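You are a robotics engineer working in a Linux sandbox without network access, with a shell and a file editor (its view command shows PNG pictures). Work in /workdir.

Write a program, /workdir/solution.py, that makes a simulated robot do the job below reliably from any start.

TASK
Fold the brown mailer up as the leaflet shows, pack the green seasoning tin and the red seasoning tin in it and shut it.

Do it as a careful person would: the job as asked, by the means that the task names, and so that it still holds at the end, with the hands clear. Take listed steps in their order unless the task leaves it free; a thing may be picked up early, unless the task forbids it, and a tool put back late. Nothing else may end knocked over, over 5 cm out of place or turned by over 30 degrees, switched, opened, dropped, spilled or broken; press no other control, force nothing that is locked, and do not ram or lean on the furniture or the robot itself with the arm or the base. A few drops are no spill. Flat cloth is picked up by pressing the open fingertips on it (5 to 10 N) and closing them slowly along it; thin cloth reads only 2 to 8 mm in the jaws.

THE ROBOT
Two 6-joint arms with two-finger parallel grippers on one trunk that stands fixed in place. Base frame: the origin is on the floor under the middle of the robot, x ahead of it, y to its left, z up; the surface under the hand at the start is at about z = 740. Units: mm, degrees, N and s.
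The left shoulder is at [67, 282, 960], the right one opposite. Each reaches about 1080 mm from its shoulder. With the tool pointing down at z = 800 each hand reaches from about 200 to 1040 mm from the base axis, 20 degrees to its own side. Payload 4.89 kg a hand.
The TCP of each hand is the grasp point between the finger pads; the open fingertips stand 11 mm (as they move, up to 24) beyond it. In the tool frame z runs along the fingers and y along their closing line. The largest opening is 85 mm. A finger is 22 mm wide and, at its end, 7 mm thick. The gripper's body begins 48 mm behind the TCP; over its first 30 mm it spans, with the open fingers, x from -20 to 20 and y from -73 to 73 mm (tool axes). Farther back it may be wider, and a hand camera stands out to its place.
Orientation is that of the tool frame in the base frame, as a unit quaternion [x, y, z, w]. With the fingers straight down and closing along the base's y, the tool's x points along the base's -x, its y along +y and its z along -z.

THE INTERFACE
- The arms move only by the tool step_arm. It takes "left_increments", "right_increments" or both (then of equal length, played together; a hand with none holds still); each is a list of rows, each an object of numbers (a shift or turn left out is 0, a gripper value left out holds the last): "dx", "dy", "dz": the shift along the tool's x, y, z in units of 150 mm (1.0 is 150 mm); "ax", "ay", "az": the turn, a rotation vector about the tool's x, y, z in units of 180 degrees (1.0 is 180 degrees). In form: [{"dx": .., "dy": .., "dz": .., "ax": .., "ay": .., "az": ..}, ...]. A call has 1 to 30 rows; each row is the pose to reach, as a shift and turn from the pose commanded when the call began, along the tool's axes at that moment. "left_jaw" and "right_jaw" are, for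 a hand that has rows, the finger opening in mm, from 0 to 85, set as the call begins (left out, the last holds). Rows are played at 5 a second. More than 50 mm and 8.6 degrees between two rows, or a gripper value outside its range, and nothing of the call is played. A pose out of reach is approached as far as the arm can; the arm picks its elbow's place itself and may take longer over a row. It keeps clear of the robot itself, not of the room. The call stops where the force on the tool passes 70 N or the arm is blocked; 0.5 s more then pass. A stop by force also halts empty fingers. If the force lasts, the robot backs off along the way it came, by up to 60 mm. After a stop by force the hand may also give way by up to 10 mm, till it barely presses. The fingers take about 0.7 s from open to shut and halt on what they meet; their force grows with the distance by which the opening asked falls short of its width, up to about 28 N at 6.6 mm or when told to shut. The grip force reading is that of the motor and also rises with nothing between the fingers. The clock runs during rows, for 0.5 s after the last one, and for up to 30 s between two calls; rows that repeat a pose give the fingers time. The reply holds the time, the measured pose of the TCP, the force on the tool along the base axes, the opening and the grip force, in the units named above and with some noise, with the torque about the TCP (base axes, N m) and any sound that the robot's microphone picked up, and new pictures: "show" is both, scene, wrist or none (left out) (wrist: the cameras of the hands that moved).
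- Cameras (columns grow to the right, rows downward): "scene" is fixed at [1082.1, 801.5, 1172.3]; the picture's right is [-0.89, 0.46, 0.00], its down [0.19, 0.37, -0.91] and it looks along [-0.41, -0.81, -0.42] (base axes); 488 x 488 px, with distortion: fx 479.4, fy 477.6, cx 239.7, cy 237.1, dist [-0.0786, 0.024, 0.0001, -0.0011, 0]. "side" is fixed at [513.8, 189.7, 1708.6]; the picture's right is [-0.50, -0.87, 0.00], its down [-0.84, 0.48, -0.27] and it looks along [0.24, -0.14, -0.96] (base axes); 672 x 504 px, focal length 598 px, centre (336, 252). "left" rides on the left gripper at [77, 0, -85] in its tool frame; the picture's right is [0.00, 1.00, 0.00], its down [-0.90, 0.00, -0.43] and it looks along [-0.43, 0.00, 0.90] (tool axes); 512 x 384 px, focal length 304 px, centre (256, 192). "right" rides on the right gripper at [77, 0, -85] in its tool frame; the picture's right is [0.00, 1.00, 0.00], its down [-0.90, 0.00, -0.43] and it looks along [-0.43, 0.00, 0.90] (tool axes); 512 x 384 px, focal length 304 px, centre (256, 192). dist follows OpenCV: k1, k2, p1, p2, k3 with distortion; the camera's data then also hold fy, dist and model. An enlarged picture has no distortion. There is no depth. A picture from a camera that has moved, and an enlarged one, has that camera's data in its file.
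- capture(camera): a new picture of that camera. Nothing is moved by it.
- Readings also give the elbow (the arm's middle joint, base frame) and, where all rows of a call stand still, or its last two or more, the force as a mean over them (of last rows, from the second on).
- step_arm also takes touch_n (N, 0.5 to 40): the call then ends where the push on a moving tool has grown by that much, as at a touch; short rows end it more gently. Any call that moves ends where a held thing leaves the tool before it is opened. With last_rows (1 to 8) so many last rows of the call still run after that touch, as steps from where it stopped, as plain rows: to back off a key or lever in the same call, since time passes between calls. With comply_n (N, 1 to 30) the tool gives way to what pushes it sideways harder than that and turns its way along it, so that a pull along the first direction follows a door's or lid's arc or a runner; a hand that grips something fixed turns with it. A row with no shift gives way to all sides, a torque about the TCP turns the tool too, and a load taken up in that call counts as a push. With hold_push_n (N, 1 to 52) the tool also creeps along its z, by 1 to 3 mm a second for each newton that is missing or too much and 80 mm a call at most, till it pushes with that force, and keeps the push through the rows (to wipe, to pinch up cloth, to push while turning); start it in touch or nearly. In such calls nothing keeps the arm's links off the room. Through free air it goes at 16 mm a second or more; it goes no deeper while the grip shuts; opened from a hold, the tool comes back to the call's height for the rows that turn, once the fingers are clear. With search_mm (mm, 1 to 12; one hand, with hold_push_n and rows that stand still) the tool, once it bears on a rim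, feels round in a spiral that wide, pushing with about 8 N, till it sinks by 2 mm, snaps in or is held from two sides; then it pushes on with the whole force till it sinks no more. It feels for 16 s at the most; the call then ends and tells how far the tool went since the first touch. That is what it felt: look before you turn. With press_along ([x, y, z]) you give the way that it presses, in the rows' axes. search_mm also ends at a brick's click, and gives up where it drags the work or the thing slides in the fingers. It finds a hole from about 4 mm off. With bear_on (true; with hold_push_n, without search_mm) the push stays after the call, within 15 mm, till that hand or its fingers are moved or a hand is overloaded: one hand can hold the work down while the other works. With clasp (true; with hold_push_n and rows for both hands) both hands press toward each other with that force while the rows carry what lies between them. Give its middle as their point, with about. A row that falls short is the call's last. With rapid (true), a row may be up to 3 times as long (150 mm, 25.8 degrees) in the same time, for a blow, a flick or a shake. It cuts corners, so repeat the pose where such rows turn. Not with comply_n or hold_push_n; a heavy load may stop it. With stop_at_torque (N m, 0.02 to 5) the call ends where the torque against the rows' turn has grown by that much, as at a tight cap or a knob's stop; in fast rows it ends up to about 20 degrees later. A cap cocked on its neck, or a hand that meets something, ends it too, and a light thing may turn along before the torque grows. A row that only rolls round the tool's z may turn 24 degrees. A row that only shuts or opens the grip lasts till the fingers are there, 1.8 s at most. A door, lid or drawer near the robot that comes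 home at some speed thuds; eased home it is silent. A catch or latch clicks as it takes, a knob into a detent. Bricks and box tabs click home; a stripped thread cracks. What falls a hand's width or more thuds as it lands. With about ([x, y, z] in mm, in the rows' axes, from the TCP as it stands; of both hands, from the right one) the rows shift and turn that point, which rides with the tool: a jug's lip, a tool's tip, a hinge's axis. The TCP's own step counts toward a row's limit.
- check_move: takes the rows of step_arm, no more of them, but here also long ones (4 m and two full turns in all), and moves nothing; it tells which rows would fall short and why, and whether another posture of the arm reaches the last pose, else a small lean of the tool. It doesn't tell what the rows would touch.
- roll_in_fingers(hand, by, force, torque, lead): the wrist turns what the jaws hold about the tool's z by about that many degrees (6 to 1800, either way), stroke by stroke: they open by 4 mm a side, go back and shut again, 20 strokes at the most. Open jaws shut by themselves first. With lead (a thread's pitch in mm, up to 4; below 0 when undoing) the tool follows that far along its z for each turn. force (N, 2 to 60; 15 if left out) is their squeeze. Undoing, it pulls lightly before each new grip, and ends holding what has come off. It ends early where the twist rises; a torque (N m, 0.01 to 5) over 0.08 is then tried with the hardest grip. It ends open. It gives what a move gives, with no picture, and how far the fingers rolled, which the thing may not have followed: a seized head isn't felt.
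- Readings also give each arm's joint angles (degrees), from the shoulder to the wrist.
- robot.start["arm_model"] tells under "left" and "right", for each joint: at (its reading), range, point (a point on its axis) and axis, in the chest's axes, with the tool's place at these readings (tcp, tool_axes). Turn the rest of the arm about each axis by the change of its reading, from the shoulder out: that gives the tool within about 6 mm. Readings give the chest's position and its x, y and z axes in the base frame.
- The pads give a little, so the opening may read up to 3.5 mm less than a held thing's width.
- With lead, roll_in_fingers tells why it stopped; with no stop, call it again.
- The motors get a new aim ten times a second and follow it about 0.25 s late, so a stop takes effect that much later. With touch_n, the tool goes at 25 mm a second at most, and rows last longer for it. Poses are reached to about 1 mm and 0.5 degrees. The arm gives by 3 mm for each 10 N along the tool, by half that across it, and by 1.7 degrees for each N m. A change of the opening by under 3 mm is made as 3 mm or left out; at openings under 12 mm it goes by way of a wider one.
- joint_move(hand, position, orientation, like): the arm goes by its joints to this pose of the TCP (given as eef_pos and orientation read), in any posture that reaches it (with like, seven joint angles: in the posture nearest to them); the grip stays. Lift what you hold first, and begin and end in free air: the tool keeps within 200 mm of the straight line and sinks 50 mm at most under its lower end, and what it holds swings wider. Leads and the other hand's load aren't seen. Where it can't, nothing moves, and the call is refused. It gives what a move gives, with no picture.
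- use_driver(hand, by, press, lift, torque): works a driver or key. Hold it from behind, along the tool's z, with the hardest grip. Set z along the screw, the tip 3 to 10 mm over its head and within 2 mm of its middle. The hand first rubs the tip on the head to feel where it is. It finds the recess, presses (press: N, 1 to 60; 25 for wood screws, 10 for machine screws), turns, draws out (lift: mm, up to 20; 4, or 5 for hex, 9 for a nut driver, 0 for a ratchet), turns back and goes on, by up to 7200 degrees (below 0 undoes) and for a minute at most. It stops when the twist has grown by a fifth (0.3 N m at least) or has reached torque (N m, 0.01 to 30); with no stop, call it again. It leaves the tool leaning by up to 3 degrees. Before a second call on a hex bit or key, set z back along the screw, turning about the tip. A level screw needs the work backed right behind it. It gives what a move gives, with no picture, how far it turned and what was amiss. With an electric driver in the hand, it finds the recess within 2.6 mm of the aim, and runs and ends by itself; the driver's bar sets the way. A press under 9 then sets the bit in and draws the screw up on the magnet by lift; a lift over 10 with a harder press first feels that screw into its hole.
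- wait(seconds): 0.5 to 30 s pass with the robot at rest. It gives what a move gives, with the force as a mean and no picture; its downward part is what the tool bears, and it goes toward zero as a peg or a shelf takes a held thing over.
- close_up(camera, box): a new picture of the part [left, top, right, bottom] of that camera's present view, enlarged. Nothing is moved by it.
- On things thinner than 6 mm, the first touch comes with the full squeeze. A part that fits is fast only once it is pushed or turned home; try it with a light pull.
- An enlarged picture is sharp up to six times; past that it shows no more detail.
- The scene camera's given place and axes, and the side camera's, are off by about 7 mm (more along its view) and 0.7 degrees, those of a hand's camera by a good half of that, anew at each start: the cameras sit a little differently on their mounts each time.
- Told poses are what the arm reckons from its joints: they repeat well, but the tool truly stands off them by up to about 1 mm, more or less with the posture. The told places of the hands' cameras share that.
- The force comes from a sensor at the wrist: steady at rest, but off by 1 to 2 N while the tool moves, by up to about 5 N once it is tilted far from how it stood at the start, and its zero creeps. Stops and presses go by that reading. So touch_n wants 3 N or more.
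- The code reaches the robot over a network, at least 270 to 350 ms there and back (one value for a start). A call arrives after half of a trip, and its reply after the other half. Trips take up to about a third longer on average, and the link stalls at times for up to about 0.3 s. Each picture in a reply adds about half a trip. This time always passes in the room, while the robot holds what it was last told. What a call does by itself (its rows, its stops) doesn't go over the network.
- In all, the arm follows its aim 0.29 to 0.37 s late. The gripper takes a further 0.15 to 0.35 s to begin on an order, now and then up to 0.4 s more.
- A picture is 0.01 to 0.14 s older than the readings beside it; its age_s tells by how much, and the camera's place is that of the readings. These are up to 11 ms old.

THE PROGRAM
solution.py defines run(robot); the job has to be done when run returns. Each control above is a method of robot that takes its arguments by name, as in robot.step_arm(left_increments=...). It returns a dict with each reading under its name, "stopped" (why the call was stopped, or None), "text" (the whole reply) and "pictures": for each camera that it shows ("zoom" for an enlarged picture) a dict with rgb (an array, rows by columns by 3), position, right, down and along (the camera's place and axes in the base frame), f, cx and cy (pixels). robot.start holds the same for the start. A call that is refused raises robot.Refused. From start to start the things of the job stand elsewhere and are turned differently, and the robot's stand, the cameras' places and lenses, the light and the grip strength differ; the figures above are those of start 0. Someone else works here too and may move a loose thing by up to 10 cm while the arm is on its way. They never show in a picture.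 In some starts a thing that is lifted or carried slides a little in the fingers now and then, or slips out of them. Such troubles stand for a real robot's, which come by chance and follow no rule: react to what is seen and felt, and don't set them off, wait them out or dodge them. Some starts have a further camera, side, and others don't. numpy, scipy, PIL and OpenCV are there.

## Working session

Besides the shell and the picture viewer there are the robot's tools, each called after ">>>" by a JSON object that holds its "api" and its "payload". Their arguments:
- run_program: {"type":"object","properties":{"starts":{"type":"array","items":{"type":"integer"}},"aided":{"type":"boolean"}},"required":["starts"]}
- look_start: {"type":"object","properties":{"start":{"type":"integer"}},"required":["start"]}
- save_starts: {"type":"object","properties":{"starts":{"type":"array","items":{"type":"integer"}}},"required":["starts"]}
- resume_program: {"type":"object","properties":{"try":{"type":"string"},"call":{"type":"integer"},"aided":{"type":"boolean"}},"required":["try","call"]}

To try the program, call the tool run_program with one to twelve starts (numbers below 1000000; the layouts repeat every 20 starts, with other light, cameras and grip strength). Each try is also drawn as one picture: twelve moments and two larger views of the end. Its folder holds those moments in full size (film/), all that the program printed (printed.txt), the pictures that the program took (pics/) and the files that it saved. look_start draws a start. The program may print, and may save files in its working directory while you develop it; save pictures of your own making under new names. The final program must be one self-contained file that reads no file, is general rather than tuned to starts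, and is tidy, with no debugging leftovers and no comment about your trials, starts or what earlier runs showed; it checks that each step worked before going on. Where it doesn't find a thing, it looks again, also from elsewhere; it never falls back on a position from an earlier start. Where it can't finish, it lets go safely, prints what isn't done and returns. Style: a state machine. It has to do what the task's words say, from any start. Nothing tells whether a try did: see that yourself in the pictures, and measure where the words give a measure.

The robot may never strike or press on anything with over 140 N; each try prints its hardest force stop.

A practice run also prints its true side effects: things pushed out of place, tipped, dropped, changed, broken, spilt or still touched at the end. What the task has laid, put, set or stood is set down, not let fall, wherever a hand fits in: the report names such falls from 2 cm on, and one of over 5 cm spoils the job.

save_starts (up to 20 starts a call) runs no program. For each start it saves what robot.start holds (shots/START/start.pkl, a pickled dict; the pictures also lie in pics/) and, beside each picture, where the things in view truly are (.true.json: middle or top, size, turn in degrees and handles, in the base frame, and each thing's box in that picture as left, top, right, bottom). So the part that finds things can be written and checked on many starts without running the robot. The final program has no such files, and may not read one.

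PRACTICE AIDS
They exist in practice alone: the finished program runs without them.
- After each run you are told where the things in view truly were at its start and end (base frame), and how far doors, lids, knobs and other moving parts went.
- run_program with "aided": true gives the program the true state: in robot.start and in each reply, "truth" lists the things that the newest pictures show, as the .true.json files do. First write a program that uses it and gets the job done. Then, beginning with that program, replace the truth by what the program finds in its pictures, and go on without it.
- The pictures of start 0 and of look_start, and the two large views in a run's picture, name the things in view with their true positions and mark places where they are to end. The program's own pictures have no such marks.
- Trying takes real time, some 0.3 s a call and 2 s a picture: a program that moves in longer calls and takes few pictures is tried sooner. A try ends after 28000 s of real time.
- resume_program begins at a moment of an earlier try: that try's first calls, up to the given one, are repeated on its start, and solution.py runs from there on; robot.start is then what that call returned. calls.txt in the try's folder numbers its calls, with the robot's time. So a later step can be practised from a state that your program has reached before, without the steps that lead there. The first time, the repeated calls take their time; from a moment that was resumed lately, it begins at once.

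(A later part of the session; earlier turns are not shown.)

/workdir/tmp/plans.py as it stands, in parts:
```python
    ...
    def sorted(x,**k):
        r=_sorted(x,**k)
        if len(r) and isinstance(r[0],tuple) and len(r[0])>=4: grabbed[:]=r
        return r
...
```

>>> {"api": "run_program", "payload": {"starts": [203,209,210,215,201,202,212,213,218,206,200,216]}}

```text
start 203: the program ran to its end; ended at 2307 s after 661 calls; force stops 0; side effects: none; picture: runs/096_start203/film.png
truly, at the start (base frame, mm): brown mailer middle [361.0, 694.0, 741.0], turned -97.0 degrees; seasoning tin middle [381.0, 298.0, 756.0], turned 31.0 degrees; brown mailer inside top [365.0, 693.0, 743.0], turned -97.0 degrees; seasoning tin middle [330.0, 384.0, 756.0], turned 31.0 degrees; brown mailer left front ear middle [291.0, 817.0, 741.0], turned to -0.0 degrees (shut 90.0, open 0.0); brown mailer left inner wall middle [384.0, 887.0, 741.0], turned to 0.0 degrees (shut 90.0, open 0.0); brown mailer left wall top middle [380.0, 853.0, 741.0], turned to 0.0 degrees (shut 90.0, open 0.0); brown mailer left outer wall middle [376.0, 818.0, 741.0], turned to -0.0 degrees (shut 90.0, open 0.0); prep board middle [356.0, 341.0, 743.0], turned 31.0 degrees; brown mailer front wall middle [276.0, 704.0, 741.0], turned to 0.0 degrees (shut 90.0, open 0.0); brown mailer left back ear middle [458.0, 797.0, 741.0], turned to 0.0 degrees (shut 90.0, open 0.0)
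truly, at the end (base frame, mm): brown mailer middle [500.0, 157.0, 741.0], turned -180.0 degrees; seasoning tin middle [461.0, 155.0, 752.0], turned -90.0 degrees; brown mailer inside top [500.0, 153.0, 743.0], turned -180.0 degrees; seasoning tin middle [536.0, 152.0, 752.0], turned 90.0 degrees; prep board middle [360.0, 337.0, 743.0], turned 31.0 degrees
truly, parts that move: brown mailer left front ear turns from 90 (shut) to 0 (open) degrees: -0 at the start, -29.8 to 157.7 on the way, 89.5 at the end; brown mailer left inner wall turns from 90 (shut) to 0 (open) degrees: 0 at the start, 0 to 109.6 on the way, 86 at the end; brown mailer left wall top turns from 90 (shut) to 0 (open) degrees: 0 at the start, 0 to 98.1 on the way, 93.3 at the end; brown mailer left outer wall turns from 90 (shut) to 0 (open) degrees: -0 at the start, -0 to 90.5 on the way, 89.6 at the end; brown mailer front wall turns from 90 (shut) to 0 (open) degrees: 0 at the start, 0 to 148.9 on the way, 89.4 at the end; brown mailer left back ear turns from 90 (shut) to 0 (open) degrees: 0 at the start, -33.3 to 162.9 on the way, 89.5 at the end; brown mailer back wall turns from 90 (shut) to 0 (open) degrees: -0 at the start, -0 to 149.4 on the way, 90.9 at the end; brown mailer lid turns from 90 (shut) to 0 (open) degrees: -0 at the start, -36.1 to 90.8 on the way, 90.7 at the end
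done: survey the table
done: move the board aside
done: calibrate the cameras on the blank
done: crease the front wall
done: crease the tuck flap
done: fold the back wall up
done: fold the front wall up
done: fold the first back ear in
done: fold the first front ear in
done: stand the walls upright
done: lean the lid clear of the first side
done: crease the first side
done: roll the first side over
done: fold the second back ear in
done: fold the second front ear in
done: lean the lid clear of the second side
done: crease the second side
done: roll the second side over
done: fold one wing in
done: fold the other wing in
done: fold the tuck flap
trouble (pack the green tin): the left hand was stopped: stopped in row 4 (left hand): the held thing left the tool; the commanded pose is now the measured one
done: pack the green tin
done: pack the red tin
done: shut the lid
done: put the board back

start 209: the program ran to its end; ended at 2313 s after 662 calls; force stops 0; side effects: none; picture: runs/096_start209/film.png
truly, at the start (base frame, mm): brown mailer middle [380.0, 720.0, 741.0], turned -81.0 degrees; seasoning tin middle [390.0, 391.0, 756.0], turned 178.0 degrees; brown mailer inside top [384.0, 721.0, 743.0], turned -81.0 degrees; seasoning tin middle [387.0, 291.0, 756.0], turned 178.0 degrees; brown mailer left front ear middle [279.0, 819.0, 741.0], turned to -0.0 degrees (shut 90.0, open 0.0); brown mailer left inner wall middle [349.0, 912.0, 741.0], turned to 0.0 degrees (shut 90.0, open 0.0); brown mailer left wall top middle [354.0, 878.0, 741.0], turned to 0.0 degrees (shut 90.0, open 0.0); brown mailer left outer wall middle [360.0, 843.0, 741.0], turned to -0.0 degrees (shut 90.0, open 0.0); brown mailer front wall middle [296.0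, 706.0, 741.0], turned to 0.0 degrees (shut 90.0, open 0.0); brown mailer left back ear middle [445.0, 846.0, 741.0], turned to 0.0 degrees (shut 90.0, open 0.0); brown mailer back wall middle [465.0, 734.0, 741.0], turned to -0.0 degrees (shut 90.0, open 0.0); brown mailer left lid wing middle [531.0, 851.0, 741.0], turned to 0.0 degrees (shut 90.0, open 0.0); prep board middle [388.0, 341.0, 743.0], turned 178.0 degrees; brown mailer right front ear middle [316.0, 594.0, 741.0], turned to -0.0 degrees (shut 90.0, open 0.0)
truly, at the end (base frame, mm): brown mailer middle [549.0, 200.0, 741.0], turned -90.0 degrees; seasoning tin middle [553.0, 160.0, 752.0], turned 180.0 degrees; brown mailer inside top [553.0, 200.0, 743.0], turned -90.0 degrees; seasoning tin middle [553.0, 235.0, 752.0], turned -180.0 degrees; prep board middle [387.0, 344.0, 743.0], turned 179.0 degrees
truly, parts that move: brown mailer left front ear turns from 90 (shut) to 0 (open) degrees: -0 at the start, -34.1 to 153.9 on the way, 89.5 at the end; brown mailer left inner wall turns from 90 (shut) to 0 (open) degrees: 0 at the start, 0 to 108.2 on the way, 87.6 at the end; brown mailer left wall top turns from 90 (shut) to 0 (open) degrees: 0 at the start, 0 to 99.1 on the way, 91.7 at the end; brown mailer left outer wall turns from 90 (shut) to 0 (open) degrees: -0 at the start, -0 to 90.4 on the way, 89.6 at the end; brown mailer front wall turns from 90 (shut) to 0 (open) degrees: 0 at the start, 0 to 149.9 on the way, 89.4 at the end; brown mailer left back ear turns from 90 (shut) to 0 (open) degrees: 0 at the start, -39.4 to 150.6 on the way, 89.5 at the end; brown mailer back wall turns from 90 (shut) to 0 (open) degrees: -0 at the start, -0 to 150.9 on the way, 90.9 at the end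; brown mailer left lid wing turns from 90 (shut) to 0 (open) degrees: 0 at the start, 0 to 168.8 on the way, 99.6 at the end
done: survey the table
done: move the board aside
done: calibrate the cameras on the blank
done: crease the front wall
done: crease the tuck flap
done: fold the back wall up
done: fold the front wall up
done: fold the first back ear in
done: fold the first front ear in
done: stand the walls upright
done: lean the lid clear of the first side
done: crease the first side
done: roll the first side over
done: fold the second back ear in
done: fold the second front ear in
done: lean the lid clear of the second side
done: crease the second side
done: roll the second side over
done: fold one wing in
done: fold the other wing in
done: fold the tuck flap
done: pack the green tin
done: pack the red tin
done: shut the lid
done: put the board back

start 210: the program ran to its end; ended at 2269 s after 648 calls; force stops 0; side effects: none; picture: runs/096_start210/film.png
truly, at the start (base frame, mm): brown mailer middle [775.0, 242.0, 741.0], turned -56.0 degrees; seasoning tin middle [594.0, -17.0, 756.0], turned -24.0 degrees; brown mailer inside top [779.0, 245.0, 743.0], turned -56.0 degrees; seasoning tin middle [634.0, 74.0, 756.0], turned -24.0 degrees; brown mailer left front ear middle [642.0, 289.0, 741.0], turned to -0.0 degrees (shut 90.0, open 0.0); brown mailer left inner wall middle [666.0, 403.0, 741.0], turned to -0.0 degrees (shut 90.0, open 0.0); brown mailer left wall top middle [685.0, 374.0, 741.0], turned to -0.0 degrees (shut 90.0, open 0.0); brown mailer left outer wall middle [705.0, 346.0, 741.0], turned to -0.0 degrees (shut 90.0, open 0.0); brown mailer front wall middle [705.0, 194.0, 741.0], turned to 0.0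 degrees (shut 90.0, open 0.0); prep board middle [614.0, 28.0, 743.0], turned -24.0 degrees; brown mailer left back ear middle [781.0, 384.0, 741.0], turned to 0.0 degrees (shut 90.0, open 0.0); mailer leaflet middle [931.0, -53.0, 873.0], turned -152.0 degrees; brown mailer back wall middle [846.0, 291.0, 741.0], turned to -0.0 degrees (shut 90.0, open 0.0); brown mailer right front ear middle [770.0, 101.0, 741.0], turned to -0.0 degrees (shut 90.0, open 0.0); brown mailer left lid wing middle [856.0, 425.0, 741.0], turned to 0.0 degrees (shut 90.0, open 0.0); brown mailer right outer wall middle [846.0, 139.0, 741.0], turned to -0.0 degrees (shut 90.0, open 0.0)
truly, at the end (base frame, mm): brown mailer middle [379.0, -22.0, 741.0], turned 45.0 degrees; seasoning tin middle [404.0, 9.0, 752.0], turned 135.0 degrees; brown mailer inside top [376.0, -19.0, 743.0], turned 45.0 degrees; seasoning tin middle [352.0, -43.0, 752.0], turned 136.0 degrees
truly, parts that move: brown mailer left front ear turns from 90 (shut) to 0 (open) degrees: -0 at the start, -30.4 to 157.7 on the way, 89.5 at the end; brown mailer left inner wall turns from 90 (shut) to 0 (open) degrees: -0 at the start, -0.4 to 109.7 on the way, 85.7 at the end; brown mailer left wall top turns from 90 (shut) to 0 (open) degrees: -0 at the start, -0 to 98.8 on the way, 93.6 at the end; brown mailer left outer wall turns from 90 (shut) to 0 (open) degrees: -0 at the start, -0 to 90.5 on the way, 89.6 at the end; brown mailer front wall turns from 90 (shut) to 0 (open) degrees: 0 at the start, 0 to 149.1 on the way, 89.3 at the end; brown mailer left back ear turns from 90 (shut) to 0 (open) degrees: 0 at the start, -28.2 to 166.9 on the way, 89.5 at the end; brown mailer back wall turns from 90 (shut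) to 0 (open) degrees: -0 at the start, -0 to 148.3 on the way, 91 at the end; brown mailer right front ear turns from 90 (shut) to 0 (open) degrees: -0 at the start, -30.4 to 155.3 on the way, 89.8 at the end
done: survey the table
done: move the board aside
done: calibrate the cameras on the blank
done: crease the front wall
done: crease the tuck flap
done: fold the back wall up
done: fold the front wall up
done: fold the first back ear in
done: fold the first front ear in
done: stand the walls upright
done: lean the lid clear of the first side
done: crease the first side
done: roll the first side over
done: fold the second back ear in
done: fold the second front ear in
done: lean the lid clear of the second side
done: crease the second side
done: roll the second side over
done: fold one wing in
done: fold the other wing in
done: fold the tuck flap
done: pack the green tin
done: pack the red tin
done: shut the lid
done: put the board back

start 215: the program ran to its end; ended at 2405 s after 682 calls; force stops 0; side effects: none; picture: runs/096_start215/film.png
truly, at the start (base frame, mm): brown mailer middle [429.0, 623.0, 741.0], turned -99.0 degrees; seasoning tin middle [454.0, 234.0, 756.0], turned -2.0 degrees; brown mailer inside top [433.0, 623.0, 743.0], turned -99.0 degrees; seasoning tin middle [457.0, 334.0, 756.0], turned -2.0 degrees; brown mailer back wall middle [514.0, 610.0, 741.0], turned to -0.0 degrees (shut 90.0, open 0.0); brown mailer left back ear middle [530.0, 723.0, 741.0], turned to 0.0 degrees (shut 90.0, open 0.0); brown mailer lid middle [596.0, 597.0, 741.0], turned to -0.0 degrees (shut 90.0, open 0.0); brown mailer right back ear middle [494.0, 498.0, 741.0], turned to 0.0 degrees (shut 90.0, open 0.0); brown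 mailer left outer wall middle [448.0, 747.0, 741.0], turned to -0.0 degrees (shut 90.0, open 0.0); brown mailer left lid wing middle [613.0, 701.0, 741.0], turned to 0.0 degrees (shut 90.0, open 0.0); brown mailer front wall middle [345.0, 636.0, 741.0], turned to 0.0 degrees (shut 90.0, open 0.0); brown mailer right outer wall middle [410.0, 500.0, 741.0], turned to -0.0 degrees (shut 90.0, open 0.0); brown mailer right lid wing middle [580.0, 493.0, 741.0], turned to 0.0 degrees (shut 90.0, open 0.0); brown mailer left wall top middle [454.0, 781.0, 741.0], turned to 0.0 degrees (shut 90.0, open 0.0); brown mailer left front ear middle [363.0, 749.0, 741.0], turned to -0.0 degrees (shut 90.0, open 0.0); brown mailer tuck flap middle [676.0, 585.0, 741.0], turned to -0.0 degrees (shut 90.0, open 0.0)
truly, at the end (base frame, mm): brown mailer middle [574.0, 100.0, 741.0], turned -120.0 degrees; seasoning tin middle [558.0, 64.0, 752.0], turned -30.0 degrees; brown mailer inside top [578.0, 98.0, 743.0], turned -120.0 degrees; seasoning tin middle [597.0, 129.0, 752.0], turned -30.0 degrees
truly, parts that move: brown mailer back wall turns from 90 (shut) to 0 (open) degrees: -0 at the start, -0 to 148.3 on the way, 91 at the end; brown mailer left back ear turns from 90 (shut) to 0 (open) degrees: 0 at the start, -28.2 to 153.2 on the way, 89.5 at the end; brown mailer lid turns from 90 (shut) to 0 (open) degrees: -0 at the start, -36.5 to 90.8 on the way, 90.7 at the end; brown mailer right back ear turns from 90 (shut) to 0 (open) degrees: 0 at the start, -28.2 to 165.4 on the way, 90 at the end; brown mailer left outer wall turns from 90 (shut) to 0 (open) degrees: -0 at the start, -0.1 to 90.4 on the way, 89.6 at the end; brown mailer left lid wing turns from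 90 (shut) to 0 (open) degrees: 0 at the start, 0 to 170.4 on the way, 100.7 at the end; brown mailer front wall turns from 90 (shut) to 0 (open) degrees: 0 at the start, 0 to 151.6 on the way, 89.4 at the end; brown mailer right outer wall turns from 90 (shut) to 0 (open) degrees: -0 at the start, -2.1 to 90.6 on the way, 89.6 at the end
done: survey the table
done: move the board aside
done: calibrate the cameras on the blank
done: crease the front wall
done: crease the tuck flap
done: fold the back wall up
done: fold the front wall up
done: fold the first back ear in
done: fold the first front ear in
done: stand the walls upright
done: lean the lid clear of the first side
done: crease the first side
done: roll the first side over
done: fold the second back ear in
done: fold the second front ear in
done: lean the lid clear of the second side
done: crease the second side
done: roll the second side over
done: fold one wing in
done: fold the other wing in
done: fold the tuck flap
done: pack the green tin
done: pack the red tin
done: shut the lid
done: put the board back

start 201: the program ran to its end; ended at 2176 s after 634 calls; force stops 0; side effects: none; picture: runs/096_start201/film.png
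truly, at the start (base frame, mm): brown mailer middle [430.0, 621.0, 741.0], turned -57.0 degrees; seasoning tin middle [484.0, 334.0, 756.0], turned -120.0 degrees; brown mailer inside top [433.0, 623.0, 743.0], turned -57.0 degrees; seasoning tin middle [571.0, 284.0, 756.0], turned -120.0 degrees; brown mailer left inner wall middle [323.0, 784.0, 741.0], turned to 0.0 degrees (shut 90.0, open 0.0); brown mailer left wall top middle [342.0, 755.0, 741.0], turned to 0.0 degrees (shut 90.0, open 0.0); brown mailer left outer wall middle [361.0, 726.0, 741.0], turned to -0.0 degrees (shut 90.0, open 0.0); brown mailer left front ear middle [297.0, 670.0, 741.0], turned to -0.0 degrees (shut 90.0, open 0.0); brown mailer left back ear middle [438.0, 762.0, 741.0], turned to 0.0 degrees (shut 90.0, open 0.0); brown mailer left lid wing middle [514.0, 802.0, 741.0], turned to 0.0 degrees (shut 90.0, open 0.0); brown mailer front wall middle [358.0, 575.0, 741.0], turned to 0.0 degrees (shut 90.0, open 0.0); brown mailer back wall middle [501.0, 668.0, 741.0], turned to -0.0 degrees (shut 90.0, open 0.0); prep board middle [527.0, 309.0, 743.0], turned -120.0 degrees; brown mailer lid middle [571.0, 714.0, 741.0], turned to -0.0 degrees (shut 90.0, open 0.0); brown mailer right front ear middle [421.0, 480.0, 741.0], turned to -0.0 degrees (shut 90.0, open 0.0); brown mailer right outer wall middle [498.0, 517.0, 741.0], turned to -0.0 degrees (shut 90.0, open 0.0)
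truly, at the end (base frame, mm): brown mailer middle [396.0, 151.0, 741.0], turned 120.0 degrees; seasoning tin middle [375.0, 184.0, 752.0], turned -150.0 degrees; brown mailer inside top [392.0, 149.0, 743.0], turned 120.0 degrees; seasoning tin middle [411.0, 118.0, 752.0], turned 30.0 degrees
truly, parts that move: brown mailer left inner wall turns from 90 (shut) to 0 (open) degrees: 0 at the start, 0 to 109.1 on the way, 88.4 at the end; brown mailer left wall top turns from 90 (shut) to 0 (open) degrees: 0 at the start, 0 to 98.3 on the way, 90.9 at the end; brown mailer left outer wall turns from 90 (shut) to 0 (open) degrees: -0 at the start, -0 to 90.4 on the way, 89.6 at the end; brown mailer left front ear turns from 90 (shut) to 0 (open) degrees: -0 at the start, -32.1 to 152 on the way, 89.5 at the end; brown mailer left back ear turns from 90 (shut) to 0 (open) degrees: 0 at the start, -38.1 to 152.8 on the way, 89.5 at the end; brown mailer left lid wing turns from 90 (shut) to 0 (open) degrees: 0 at the start, 0 to 167.7 on the way, 97.7 at the end; brown mailer front wall turns from 90 (shut) to 0 (open) degrees: 0 at the start, 0 to 149.5 on the way, 89.3 at the end; brown mailer back wall turns from 90 (shut) to 0 (open) degrees: -0 at the start, -0 to 150.6 on the way, 91 at the end
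done: survey the table
done: move the board aside
done: calibrate the cameras on the blank
done: crease the front wall
done: crease the tuck flap
done: fold the back wall up
done: fold the front wall up
done: fold the first back ear in
done: fold the first front ear in
done: stand the walls upright
done: lean the lid clear of the first side
done: crease the first side
done: roll the first side over
done: fold the second back ear in
done: fold the second front ear in
done: lean the lid clear of the second side
done: crease the second side
done: roll the second side over
done: fold one wing in
done: fold the other wing in
done: fold the tuck flap
done: pack the green tin
done: pack the red tin
done: shut the lid
done: put the board back

start 202: the program ran to its end; ended at 2421 s after 701 calls; force stops 0; side effects: none; picture: runs/096_start202/film.png
truly, at the start (base frame, mm): brown mailer middle [793.0, 154.0, 741.0], turned -136.0 degrees; seasoning tin middle [683.0, -209.0, 756.0], turned 17.0 degrees; brown mailer inside top [796.0, 151.0, 743.0], turned -136.0 degrees; seasoning tin middle [654.0, -113.0, 756.0], turned 17.0 degrees; brown mailer front wall middle [734.0, 215.0, 741.0], turned to 0.0 degrees (shut 90.0, open 0.0); brown mailer right front ear middle [653.0, 136.0, 741.0], turned to -0.0 degrees (shut 90.0, open 0.0); brown mailer left front ear middle [816.0, 294.0, 741.0], turned to -0.0 degrees (shut 90.0, open 0.0); brown mailer right outer wall middle [703.0, 67.0, 741.0], turned to -0.0 degrees (shut 90.0, open 0.0); prep board middle [669.0, -161.0, 743.0], turned 17.0 degrees; brown mailer left outer wall middle [883.0, 241.0, 741.0], turned to -0.0 degrees (shut 90.0, open 0.0); brown mailer right wall top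 middle [678.0, 43.0, 741.0], turned to 0.0 degrees (shut 90.0, open 0.0); brown mailer left wall top middle [908.0, 265.0, 741.0], turned to 0.0 degrees (shut 90.0, open 0.0); brown mailer right inner wall middle [653.0, 19.0, 741.0], turned to 0.0 degrees (shut 90.0, open 0.0); brown mailer back wall middle [852.0, 92.0, 741.0], turned to -0.0 degrees (shut 90.0, open 0.0); brown mailer left inner wall middle [933.0, 289.0, 741.0], turned to 0.0 degrees (shut 90.0, open 0.0); brown mailer right back ear middle [769.0, 15.0, 741.0], turned to 0.0 degrees (shut 90.0, open 0.0)
truly, at the end (base frame, mm): brown mailer middle [747.0, 94.0, 741.0], turned -60.0 degrees; seasoning tin middle [770.0, 63.0, 752.0], turned 30.0 degrees; brown mailer inside top [750.0, 96.0, 743.0], turned -60.0 degrees; seasoning tin middle [733.0, 128.0, 752.0], turned 30.0 degrees
truly, parts that move: brown mailer front wall turns from 90 (shut) to 0 (open) degrees: 0 at the start, 0 to 149.4 on the way, 89.3 at the end; brown mailer right front ear turns from 90 (shut) to 0 (open) degrees: -0 at the start, -32 to 161.2 on the way, 90 at the end; brown mailer left front ear turns from 90 (shut) to 0 (open) degrees: -0 at the start, -32 to 149.7 on the way, 89.5 at the end; brown mailer right outer wall turns from 90 (shut) to 0 (open) degrees: -0 at the start, -0 to 90.5 on the way, 89.6 at the end; brown mailer left outer wall turns from 90 (shut) to 0 (open) degrees: -0 at the start, -2.5 to 90.4 on the way, 89.6 at the end; brown mailer right wall top turns from 90 (shut) to 0 (open) degrees: 0 at the start, 0 to 98.9 on the way, 93.4 at the end; brown mailer left wall top turns from 90 (shut) to 0 (open) degrees: 0 at the start, 0 to 98.4 on the way, 93.6 at the end; brown mailer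 right inner wall turns from 90 (shut) to 0 (open) degrees: 0 at the start, 0 to 105 on the way, 85.9 at the end
done: survey the table
done: move the board aside
done: calibrate the cameras on the blank
done: crease the front wall
done: crease the tuck flap
done: fold the back wall up
done: fold the front wall up
done: fold the first back ear in
done: fold the first front ear in
done: stand the walls upright
done: lean the lid clear of the first side
trouble (crease the first side): the edge still lies on the table
trouble (crease the first side): the edge still lies on the table
done: crease the first side
done: roll the first side over
done: fold the second back ear in
done: fold the second front ear in
done: lean the lid clear of the second side
done: crease the second side
done: roll the second side over
done: fold one wing in
done: fold the other wing in
done: fold the tuck flap
done: pack the green tin
done: pack the red tin
done: shut the lid
done: put the board back

start 212: the program ran to its end; ended at 2153 s after 632 calls; force stops 0; side effects: none; picture: runs/096_start212/film.png
truly, at the start (base frame, mm): brown mailer middle [435.0, 636.0, 741.0], turned -81.0 degrees; seasoning tin middle [473.0, 200.0, 756.0], turned -55.0 degrees; brown mailer inside top [439.0, 637.0, 743.0], turned -81.0 degrees; seasoning tin middle [555.0, 256.0, 756.0], turned -55.0 degrees; brown mailer right front ear middle [370.0, 510.0, 741.0], turned to -0.0 degrees (shut 90.0, open 0.0); brown mailer right outer wall middle [455.0, 513.0, 741.0], turned to -0.0 degrees (shut 90.0, open 0.0); brown mailer right wall top middle [461.0, 478.0, 741.0], turned to 0.0 degrees (shut 90.0, open 0.0); brown mailer right inner wall middle [467.0, 445.0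, 741.0], turned to 0.0 degrees (shut 90.0, open 0.0); brown mailer front wall middle [351.0, 622.0, 741.0], turned to 0.0 degrees (shut 90.0, open 0.0); brown mailer right back ear middle [536.0, 538.0, 741.0], turned to 0.0 degrees (shut 90.0, open 0.0); prep board middle [514.0, 228.0, 743.0], turned -56.0 degrees; brown mailer back wall middle [519.0, 650.0, 741.0], turned to -0.0 degrees (shut 90.0, open 0.0); brown mailer right lid wing middle [619.0, 560.0, 741.0], turned to 0.0 degrees (shut 90.0, open 0.0); brown mailer left front ear middle [333.0, 734.0, 741.0], turned to -0.0 degrees (shut 90.0, open 0.0); brown mailer left outer wall middle [414.0, 759.0, 741.0], turned to -0.0 degrees (shut 90.0, open 0.0); brown mailer lid middle [602.0, 664.0, 741.0], turned to -0.0 degrees (shut 90.0, open 0.0)
truly, at the end (base frame, mm): brown mailer middle [649.0, 74.0, 741.0], turned -91.0 degrees; seasoning tin middle [654.0, 34.0, 752.0], turned -1.0 degrees; brown mailer inside top [653.0, 74.0, 743.0], turned -91.0 degrees; seasoning tin middle [655.0, 109.0, 752.0], turned 0.0 degrees
truly, parts that move: brown mailer right front ear turns from 90 (shut) to 0 (open) degrees: -0 at the start, -33.3 to 158.7 on the way, 89.6 at the end; brown mailer right outer wall turns from 90 (shut) to 0 (open) degrees: -0 at the start, -0.3 to 90.5 on the way, 89.6 at the end; brown mailer right wall top turns from 90 (shut) to 0 (open) degrees: 0 at the start, 0 to 94.9 on the way, 93.5 at the end; brown mailer right inner wall turns from 90 (shut) to 0 (open) degrees: 0 at the start, 0 to 110.5 on the way, 85.9 at the end; brown mailer front wall turns from 90 (shut) to 0 (open) degrees: 0 at the start, 0 to 149.7 on the way, 89.3 at the end; brown mailer right back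 ear turns from 90 (shut) to 0 (open) degrees: 0 at the start, -32.2 to 161.7 on the way, 89.6 at the end; brown mailer back wall turns from 90 (shut) to 0 (open) degrees: -0 at the start, -0 to 149.2 on the way, 91 at the end; brown mailer right lid wing turns from 90 (shut) to 0 (open) degrees: 0 at the start, 0 to 170.6 on the way, 100.7 at the end
done: survey the table
done: move the board aside
done: calibrate the cameras on the blank
done: crease the front wall
done: crease the tuck flap
done: fold the back wall up
done: fold the front wall up
done: fold the first back ear in
done: fold the first front ear in
done: stand the walls upright
done: lean the lid clear of the first side
done: crease the first side
done: roll the first side over
done: fold the second back ear in
done: fold the second front ear in
done: lean the lid clear of the second side
done: crease the second side
done: roll the second side over
done: fold one wing in
done: fold the other wing in
done: fold the tuck flap
trouble (pack the green tin): the left hand was stopped: stopped in row 4 (left hand): the held thing left the tool; the commanded pose is now the measured one
done: pack the green tin
done: pack the red tin
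done: shut the lid
done: put the board back

start 213: the program ran to its end; ended at 2083 s after 605 calls; force stops 0; side effects: none; picture: runs/096_start213/film.png
truly, at the start (base frame, mm): brown mailer middle [755.0, 135.0, 741.0], turned -156.0 degrees; seasoning tin middle [576.0, -77.0, 756.0], turned 104.0 degrees; brown mailer inside top [757.0, 132.0, 743.0], turned -156.0 degrees; seasoning tin middle [479.0, -101.0, 756.0], turned 104.0 degrees; brown mailer right front ear middle [617.0, 165.0, 741.0], turned to -0.0 degrees (shut 90.0, open 0.0); brown mailer front wall middle [720.0, 213.0, 741.0], turned to 0.0 degrees (shut 90.0, open 0.0); brown mailer right outer wall middle [641.0, 84.0, 741.0], turned to -0.0 degrees (shut 90.0, open 0.0); brown mailer right wall top middle [609.0, 69.0, 741.0], turned to 0.0 degrees (shut 90.0, open 0.0); brown mailer right inner wall middle [578.0, 55.0, 741.0], turned to 0.0 degrees (shut 90.0, open 0.0); prep board middle [527.0, -89.0, 743.0], turned 104.0 degrees; brown mailer left front ear middle [824.0, 259.0, 741.0], turned to -0.0 degrees (shut 90.0, open 0.0); brown mailer right lid wing middle [729.0, -63.0, 741.0], turned to 0.0 degrees (shut 90.0, open 0.0); brown mailer right back ear middle [686.0, 12.0, 741.0], turned to 0.0 degrees (shut 90.0, open 0.0); brown mailer back wall middle [790.0, 57.0, 741.0], turned to -0.0 degrees (shut 90.0, open 0.0); brown mailer left outer wall middle [869.0, 187.0, 741.0], turned to -0.0 degrees (shut 90.0, open 0.0); brown mailer left wall top middle [900.0, 201.0, 741.0], turned to 0.0 degrees (shut 90.0, open 0.0)
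truly, at the end (base frame, mm): brown mailer middle [698.0, 24.0, 741.0], turned -61.0 degrees; seasoning tin middle [722.0, -8.0, 752.0], turned -151.0 degrees; brown mailer inside top [702.0, 26.0, 743.0], turned -61.0 degrees; seasoning tin middle [685.0, 57.0, 752.0], turned -151.0 degrees
truly, parts that move: brown mailer right front ear turns from 90 (shut) to 0 (open) degrees: -0 at the start, -30.4 to 151.1 on the way, 89.5 at the end; brown mailer front wall turns from 90 (shut) to 0 (open) degrees: 0 at the start, 0 to 149.1 on the way, 89.4 at the end; brown mailer right outer wall turns from 90 (shut) to 0 (open) degrees: -0 at the start, -2.2 to 90.4 on the way, 89.6 at the end; brown mailer right wall top turns from 90 (shut) to 0 (open) degrees: 0 at the start, 0 to 98.2 on the way, 92.2 at the end; brown mailer right inner wall turns from 90 (shut) to 0 (open) degrees: 0 at the start, 0 to 109.5 on the way, 87.1 at the end; brown mailer left front ear turns from 90 (shut) to 0 (open) degrees: -0 at the start, -30.4 to 162.7 on the way, 89.5 at the end; brown mailer right lid wing turns from 90 (shut) to 0 (open) degrees: 0 at the start, 0 to 167.8 on the way, 98.8 at the end; brown mailer right back ear turns from 90 (shut) to 0 (open) degrees: 0 at the start, -27.8 to 153 on the way, 89.5 at the end
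done: survey the table
done: move the board aside
done: calibrate the cameras on the blank
done: crease the front wall
done: crease the tuck flap
done: fold the back wall up
done: fold the front wall up
done: fold the first back ear in
done: fold the first front ear in
done: stand the walls upright
done: lean the lid clear of the first side
done: crease the first side
done: roll the first side over
done: fold the second back ear in
done: fold the second front ear in
done: lean the lid clear of the second side
done: crease the second side
done: roll the second side over
done: fold one wing in
done: fold the other wing in
done: fold the tuck flap
done: pack the green tin
done: pack the red tin
done: shut the lid
done: put the board back

start 218: the program ran to its end; ended at 2258 s after 655 calls; force stops 0; side effects: none; picture: runs/096_start218/film.png
truly, at the start (base frame, mm): brown mailer middle [801.0, 184.0, 741.0], turned -161.0 degrees; seasoning tin middle [550.0, -139.0, 756.0], turned -103.0 degrees; brown mailer inside top [802.0, 180.0, 743.0], turned -161.0 degrees; seasoning tin middle [647.0, -162.0, 756.0], turned -103.0 degrees; prep board middle [598.0, -150.0, 743.0], turned -103.0 degrees; brown mailer right lid wing middle [756.0, -10.0, 741.0], turned to 0.0 degrees (shut 90.0, open 0.0); brown mailer right front ear middle [666.0, 227.0, 741.0], turned to -0.0 degrees (shut 90.0, open 0.0); brown mailer front wall middle [773.0, 265.0, 741.0], turned to 0.0 degrees (shut 90.0, open 0.0); brown mailer right back ear middle [720.0, 68.0, 741.0], turned to 0.0 degrees (shut 90.0, open 0.0); brown mailer right outer wall middle [682.0, 144.0, 741.0], turned to -0.0 degrees (shut 90.0, open 0.0); brown mailer tuck flap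 middle [881.0, -52.0, 741.0], turned to -0.0 degrees (shut 90.0, open 0.0); brown mailer right wall top middle [649.0, 132.0, 741.0], turned to 0.0 degrees (shut 90.0, open 0.0); brown mailer right inner wall middle [617.0, 121.0, 741.0], turned to 0.0 degrees (shut 90.0, open 0.0); brown mailer left front ear middle [881.0, 300.0, 741.0], turned to -0.0 degrees (shut 90.0, open 0.0); brown mailer lid middle [855.0, 24.0, 741.0], turned to -0.0 degrees (shut 90.0, open 0.0); mailer leaflet middle [1006.0, -215.0, 873.0], turned -135.0 degrees
truly, at the end (base frame, mm): brown mailer middle [724.0, 49.0, 741.0], turned -136.0 degrees; seasoning tin middle [699.0, 19.0, 752.0], turned -46.0 degrees; brown mailer inside top [727.0, 47.0, 743.0], turned -136.0 degrees; seasoning tin middle [753.0, 71.0, 752.0], turned -46.0 degrees
truly, parts that move: brown mailer right lid wing turns from 90 (shut) to 0 (open) degrees: 0 at the start, 0 to 163.6 on the way, 95.4 at the end; brown mailer right front ear turns from 90 (shut) to 0 (open) degrees: -0 at the start, -31.6 to 152.1 on the way, 89.5 at the end; brown mailer front wall turns from 90 (shut) to 0 (open) degrees: 0 at the start, 0 to 149.4 on the way, 89.4 at the end; brown mailer right back ear turns from 90 (shut) to 0 (open) degrees: 0 at the start, -27.8 to 150.5 on the way, 89.5 at the end; brown mailer right outer wall turns from 90 (shut) to 0 (open) degrees: -0 at the start, -2.5 to 90.4 on the way, 89.6 at the end; brown mailer tuck flap turns from 90 (shut) to 0 (open) degrees: -0 at the start, -0 to 115.2 on the way, 89.7 at the end; brown mailer right wall top turns from 90 (shut) to 0 (open) degrees: 0 at the start, 0 to 98.7 on the way, 92 at the end; brown mailer right inner wall turns from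 90 (shut) to 0 (open) degrees: 0 at the start, 0 to 108.9 on the way, 87.3 at the end
done: survey the table
done: move the board aside
done: calibrate the cameras on the blank
done: crease the front wall
done: crease the tuck flap
done: fold the back wall up
done: fold the front wall up
done: fold the first back ear in
done: fold the first front ear in
done: stand the walls upright
done: lean the lid clear of the first side
done: crease the first side
done: roll the first side over
done: fold the second back ear in
done: fold the second front ear in
done: lean the lid clear of the second side
done: crease the second side
done: roll the second side over
done: fold one wing in
done: fold the other wing in
done: fold the tuck flap
done: pack the green tin
done: pack the red tin
done: shut the lid
done: put the board back

start 206: the program ran to its end; ended at 2254 s after 653 calls; force stops 0; side effects: none; picture: runs/096_start206/film.png
truly, at the start (base frame, mm): brown mailer middle [388.0, 637.0, 741.0], turned -77.0 degrees; seasoning tin middle [518.0, 251.0, 756.0], turned 1.0 degrees; brown mailer inside top [392.0, 638.0, 743.0], turned -77.0 degrees; seasoning tin middle [515.0, 351.0, 756.0], turned 1.0 degrees; brown mailer right front ear middle [332.0, 507.0, 741.0], turned to -0.0 degrees (shut 90.0, open 0.0); brown mailer right wall top middle [424.0, 481.0, 741.0], turned to 0.0 degrees (shut 90.0, open 0.0); brown mailer right outer wall middle [416.0, 515.0, 741.0], turned to -0.0 degrees (shut 90.0, open 0.0); brown mailer right inner wall middle [432.0, 448.0, 741.0], turned to 0.0 degrees (shut 90.0, open 0.0); brown mailer right back ear middle [496.0, 545.0, 741.0], turned to 0.0 degrees (shut 90.0, open 0.0); brown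 mailer front wall middle [305.0, 618.0, 741.0], turned to 0.0 degrees (shut 90.0, open 0.0); brown mailer back wall middle [471.0, 656.0, 741.0], turned to -0.0 degrees (shut 90.0, open 0.0); brown mailer right lid wing middle [577.0, 573.0, 741.0], turned to 0.0 degrees (shut 90.0, open 0.0); prep board middle [517.0, 301.0, 743.0], turned 1.0 degrees; brown mailer left front ear middle [280.0, 729.0, 741.0], turned to -0.0 degrees (shut 90.0, open 0.0); brown mailer lid middle [553.0, 675.0, 741.0], turned to -0.0 degrees (shut 90.0, open 0.0); brown mailer left outer wall middle [360.0, 759.0, 741.0], turned to -0.0 degrees (shut 90.0, open 0.0)
truly, at the end (base frame, mm): brown mailer middle [397.0, 125.0, 741.0], turned 149.0 degrees; seasoning tin middle [362.0, 144.0, 752.0], turned -122.0 degrees; brown mailer inside top [395.0, 122.0, 743.0], turned 149.0 degrees; seasoning tin middle [426.0, 105.0, 752.0], turned -121.0 degrees
truly, parts that move: brown mailer right front ear turns from 90 (shut) to 0 (open) degrees: -0 at the start, -30.4 to 161.4 on the way, 89.5 at the end; brown mailer right wall top turns from 90 (shut) to 0 (open) degrees: 0 at the start, 0 to 98.9 on the way, 93.6 at the end; brown mailer right outer wall turns from 90 (shut) to 0 (open) degrees: -0 at the start, -0.1 to 90.5 on the way, 89.6 at the end; brown mailer right inner wall turns from 90 (shut) to 0 (open) degrees: 0 at the start, 0 to 106.9 on the way, 85.8 at the end; brown mailer right back ear turns from 90 (shut) to 0 (open) degrees: 0 at the start, -31.9 to 161.2 on the way, 89.5 at the end; brown mailer front wall turns from 90 (shut) to 0 (open) degrees: 0 at the start, 0 to 149.1 on the way, 89.3 at the end; brown mailer back wall turns from 90 (shut) to 0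 (open) degrees: -0 at the start, -0 to 149.1 on the way, 91 at the end; brown mailer right lid wing turns from 90 (shut) to 0 (open) degrees: 0 at the start, 0 to 169.4 on the way, 99.8 at the end
done: survey the table
done: move the board aside
done: calibrate the cameras on the blank
done: crease the front wall
done: crease the tuck flap
done: fold the back wall up
done: fold the front wall up
done: fold the first back ear in
done: fold the first front ear in
done: stand the walls upright
done: lean the lid clear of the first side
done: crease the first side
done: roll the first side over
done: fold the second back ear in
done: fold the second front ear in
done: lean the lid clear of the second side
done: crease the second side
done: roll the second side over
done: fold one wing in
done: fold the other wing in
done: fold the tuck flap
done: pack the green tin
done: pack the red tin
done: shut the lid
done: put the board back

start 200: the program ran to its end; ended at 2232 s after 658 calls; force stops 0; side effects: none; picture: runs/096_start200/film.png
truly, at the start (base frame, mm): brown mailer middle [785.0, 201.0, 741.0], turned -154.0 degrees; seasoning tin middle [675.0, -125.0, 756.0], turned 93.0 degrees; brown mailer inside top [786.0, 197.0, 743.0], turned -154.0 degrees; seasoning tin middle [576.0, -129.0, 756.0], turned 93.0 degrees; prep board middle [625.0, -127.0, 743.0], turned 93.0 degrees; brown mailer right inner wall middle [610.0, 116.0, 741.0], turned to 0.0 degrees (shut 90.0, open 0.0); brown mailer right lid wing middle [764.0, 2.0, 741.0], turned to 0.0 degrees (shut 90.0, open 0.0); brown mailer right back ear middle [719.0, 75.0, 741.0], turned to 0.0 degrees (shut 90.0, open 0.0); brown mailer right wall top middle [641.0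, 131.0, 741.0], turned to 0.0 degrees (shut 90.0, open 0.0); brown mailer right front ear middle [646.0, 227.0, 741.0], turned to -0.0 degrees (shut 90.0, open 0.0); brown mailer front wall middle [747.0, 277.0, 741.0], turned to 0.0 degrees (shut 90.0, open 0.0); brown mailer right outer wall middle [672.0, 146.0, 741.0], turned to -0.0 degrees (shut 90.0, open 0.0); brown mailer left front ear middle [850.0, 326.0, 741.0], turned to -0.0 degrees (shut 90.0, open 0.0); brown mailer lid middle [859.0, 48.0, 741.0], turned to -0.0 degrees (shut 90.0, open 0.0); brown mailer tuck flap middle [893.0, -24.0, 741.0], turned to -0.0 degrees (shut 90.0, open 0.0)
truly, at the end (base frame, mm): brown mailer middle [695.0, 101.0, 741.0], turned -61.0 degrees; seasoning tin middle [715.0, 70.0, 752.0], turned -151.0 degrees; brown mailer inside top [699.0, 103.0, 743.0], turned -61.0 degrees; seasoning tin middle [679.0, 134.0, 752.0], turned -151.0 degrees
truly, parts that move: brown mailer right inner wall turns from 90 (shut) to 0 (open) degrees: 0 at the start, 0 to 106.3 on the way, 86.2 at the end; brown mailer right lid wing turns from 90 (shut) to 0 (open) degrees: 0 at the start, 0 to 165.4 on the way, 96.5 at the end; brown mailer right back ear turns from 90 (shut) to 0 (open) degrees: 0 at the start, -36.3 to 151 on the way, 89.5 at the end; brown mailer right wall top turns from 90 (shut) to 0 (open) degrees: 0 at the start, 0 to 99.4 on the way, 93.2 at the end; brown mailer right front ear turns from 90 (shut) to 0 (open) degrees: -0 at the start, -28.8 to 151.2 on the way, 89.5 at the end; brown mailer front wall turns from 90 (shut) to 0 (open) degrees: 0 at the start, 0 to 148.7 on the way, 89.3 at the end; brown mailer right outer wall turns from 90 (shut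) to 0 (open) degrees: -0 at the start, -0.1 to 90.4 on the way, 89.6 at the end; brown mailer left front ear turns from 90 (shut) to 0 (open) degrees: -0 at the start, -28.8 to 160 on the way, 89.5 at the end
done: survey the table
done: move the board aside
done: calibrate the cameras on the blank
done: crease the front wall
trouble (crease the tuck flap): the edge still lies on the table
done: crease the tuck flap
done: fold the back wall up
done: fold the front wall up
done: fold the first back ear in
done: fold the first front ear in
done: stand the walls upright
done: lean the lid clear of the first side
done: crease the first side
done: roll the first side over
done: fold the second back ear in
done: fold the second front ear in
done: lean the lid clear of the second side
done: crease the second side
done: roll the second side over
done: fold one wing in
done: fold the other wing in
done: fold the tuck flap
done: pack the green tin
done: pack the red tin
done: shut the lid
done: put the board back

start 216: the program ran to its end; ended at 2298 s after 694 calls; force stops 0; side effects: none; picture: runs/096_start216/film.png
truly, at the start (base frame, mm): brown mailer middle [420.0, 658.0, 741.0], turned -84.0 degrees; seasoning tin middle [465.0, 324.0, 756.0], turned -136.0 degrees; brown mailer inside top [424.0, 658.0, 743.0], turned -84.0 degrees; seasoning tin middle [534.0, 252.0, 756.0], turned -136.0 degrees; brown mailer left inner wall middle [401.0, 851.0, 741.0], turned to 0.0 degrees (shut 90.0, open 0.0); brown mailer left wall top middle [404.0, 817.0, 741.0], turned to 0.0 degrees (shut 90.0, open 0.0); brown mailer left outer wall middle [408.0, 782.0, 741.0], turned to -0.0 degrees (shut 90.0, open 0.0); brown mailer left front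 ear middle [325.0, 763.0, 741.0], turned to -0.0 degrees (shut 90.0, open 0.0); brown mailer left back ear middle [493.0, 779.0, 741.0], turned to 0.0 degrees (shut 90.0, open 0.0); brown mailer front wall middle [335.0, 650.0, 741.0], turned to 0.0 degrees (shut 90.0, open 0.0); prep board middle [499.0, 288.0, 743.0], turned -136.0 degrees; brown mailer left lid wing middle [578.0, 779.0, 741.0], turned to 0.0 degrees (shut 90.0, open 0.0); brown mailer back wall middle [505.0, 666.0, 741.0], turned to -0.0 degrees (shut 90.0, open 0.0); brown mailer lid middle [589.0, 675.0, 741.0], turned to -0.0 degrees (shut 90.0, open 0.0)
truly, at the end (base frame, mm): brown mailer middle [528.0, 75.0, 741.0], turned -150.0 degrees; seasoning tin middle [497.0, 51.0, 752.0], turned -60.0 degrees; brown mailer inside top [530.0, 71.0, 743.0], turned -150.0 degrees; seasoning tin middle [561.0, 89.0, 752.0], turned 121.0 degrees
truly, parts that move: brown mailer left inner wall turns from 90 (shut) to 0 (open) degrees: 0 at the start, 0 to 109.5 on the way, 85.9 at the end; brown mailer left wall top turns from 90 (shut) to 0 (open) degrees: 0 at the start, 0 to 98.8 on the way, 93.5 at the end; brown mailer left outer wall turns from 90 (shut) to 0 (open) degrees: -0 at the start, -0 to 90.5 on the way, 89.6 at the end; brown mailer left front ear turns from 90 (shut) to 0 (open) degrees: -0 at the start, -42.3 to 157.3 on the way, 89.5 at the end; brown mailer left back ear turns from 90 (shut) to 0 (open) degrees: 0 at the start, -27.8 to 162.7 on the way, 89.5 at the end; brown mailer front wall turns from 90 (shut) to 0 (open) degrees: 0 at the start, 0 to 151.9 on the way, 89.4 at the end; brown mailer left lid wing turns from 90 (shut) to 0 (open) degrees: 0 at the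 start, -1.4 to 172 on the way, 102.9 at the end; brown mailer back wall turns from 90 (shut) to 0 (open) degrees: -0 at the start, -0 to 148 on the way, 90.9 at the end
done: survey the table
done: move the board aside
done: calibrate the cameras on the blank
done: crease the front wall
trouble (crease the tuck flap): the edge still lies on the table
done: crease the tuck flap
done: fold the back wall up
done: fold the front wall up
done: fold the first back ear in
done: fold the first front ear in
done: stand the walls upright
done: lean the lid clear of the first side
done: crease the first side
done: roll the first side over
done: fold the second back ear in
done: fold the second front ear in
done: lean the lid clear of the second side
trouble (crease the second side): the edge still lies on the table
trouble (crease the second side): the edge still lies on the table
done: crease the second side
done: roll the second side over
done: fold one wing in
done: fold the other wing in
done: fold the tuck flap
done: pack the green tin
trouble (pack the red tin): the left hand was stopped: stopped in row 23 (left hand): the held thing left the tool; the commanded pose is now the measured one
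done: pack the red tin
done: shut the lid
done: put the board back
```

```bash
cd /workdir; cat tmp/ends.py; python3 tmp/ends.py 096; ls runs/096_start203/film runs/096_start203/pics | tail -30
```

```text
"""ends.py RUN: the scene camera's end views of a run's tries, in one picture (tmp/m.png)."""
import sys,glob,cv2,numpy as np
T=[]
for d in sorted(glob.glob('/workdir/runs/%s_*'%sys.argv[1])):
    im=cv2.imread(d+'/film.png')[600:1000,120:520].copy(); cv2.putText(im,d.split('start')[1],(5,24),0,.8,(0,255,255),2); T.append(im)
while len(T)%4: T.append(0*T[0])
cv2.imwrite('/workdir/tmp/m.png',np.vstack([np.hstack(T[k:k+4]) for k in range(0,len(T),4)]))
639_left.json
639_left.png
642_left.json
642_left.png
644_left.json
644_left.png
647_left.json
647_left.png
654_left.json
654_left.png
655_left.json
655_left.png
662_left.json
662_left.png
663_left.json
663_left.png
668_right.json
668_right.png
672_right.json
672_right.png
703_left.json
703_left.png
707_right.json
707_right.png
711_left.json
711_left.png
714_left.json
714_left.png
723_left.json
723_left.png
```

View /workdir/tmp/m.png

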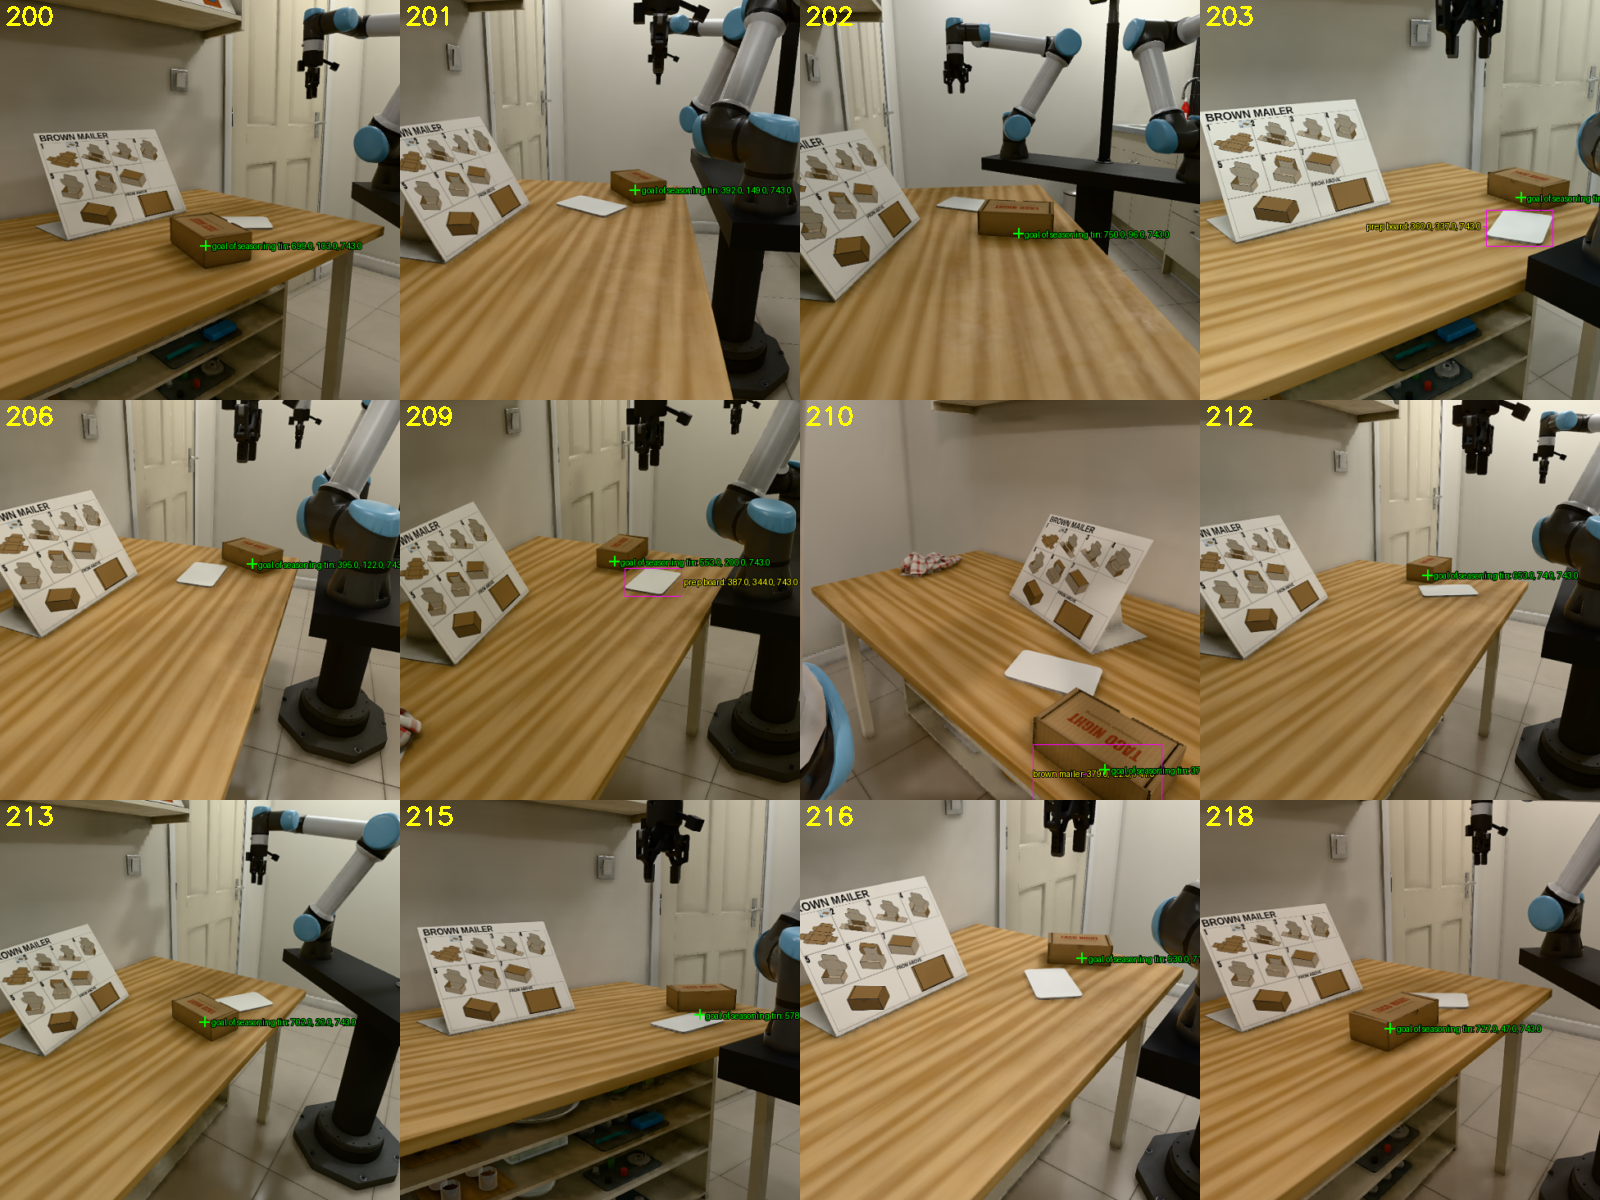

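```bash
cd /workdir; cmp solution.py <(cat tmp/src_096/*.py) && echo same; cat runs/096_start203/pics/703_left.json | head -c 600; echo; cat > tmp/shutpics.py <<'E'
"""shutpics.py RUN: the two hand-camera pictures that each try took of the shut box (tmp/m.png)."""
import sys,glob,cv2,numpy as np,os
T=[]
for d in sorted(glob.glob('/workdir/runs/%s_*'%sys.argv[1])):
    P=sorted(glob.glob(d+'/pics/*_left.png')+glob.glob(d+'/pics/*_right.png'),key=lambda p:int(os.path.basename(p).split('_')[0]))
    n=[int(os.path.basename(p).split('_')[0]) for p in P]
    k=max(i for i in range(1,len(n)) if n[i]-n[i-1]>22)
    for p in P[k:k+2]:
        im=cv2.imread(p)[20:300,76:436].astype(np.float32); im=np.clip(im*170/np.percentile(im,85),0,255).astype(np.uint8); im=cv2.resize(im,None,fx=.85,fy=.85,interpolation=cv2.INTER_AREA)
        cv2.putText(im,d.split('start')[1],(5,24),0,.8,(0,255,255),2); T.append(im)
while len(T)%6: T.append(0*T[0])
cv2.imwrite('/workdir/tmp/m.png',np.vstack([np.hstack(T[k:k+6]) for k in range(0,len(T),6)]))
E
python3 tmp/shutpics.py 096
```

```text
same
{"position": [546.7, 421.1, 1113.7], "right": [-0.9848, 0.1738, 0.0003], "down": [0.1429, 0.8108, -0.5677], "along": [-0.099, -0.559, -0.8232], "f": 304.3, "cx": 256.0, "cy": 192.0, "age_s": 0.016}
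```

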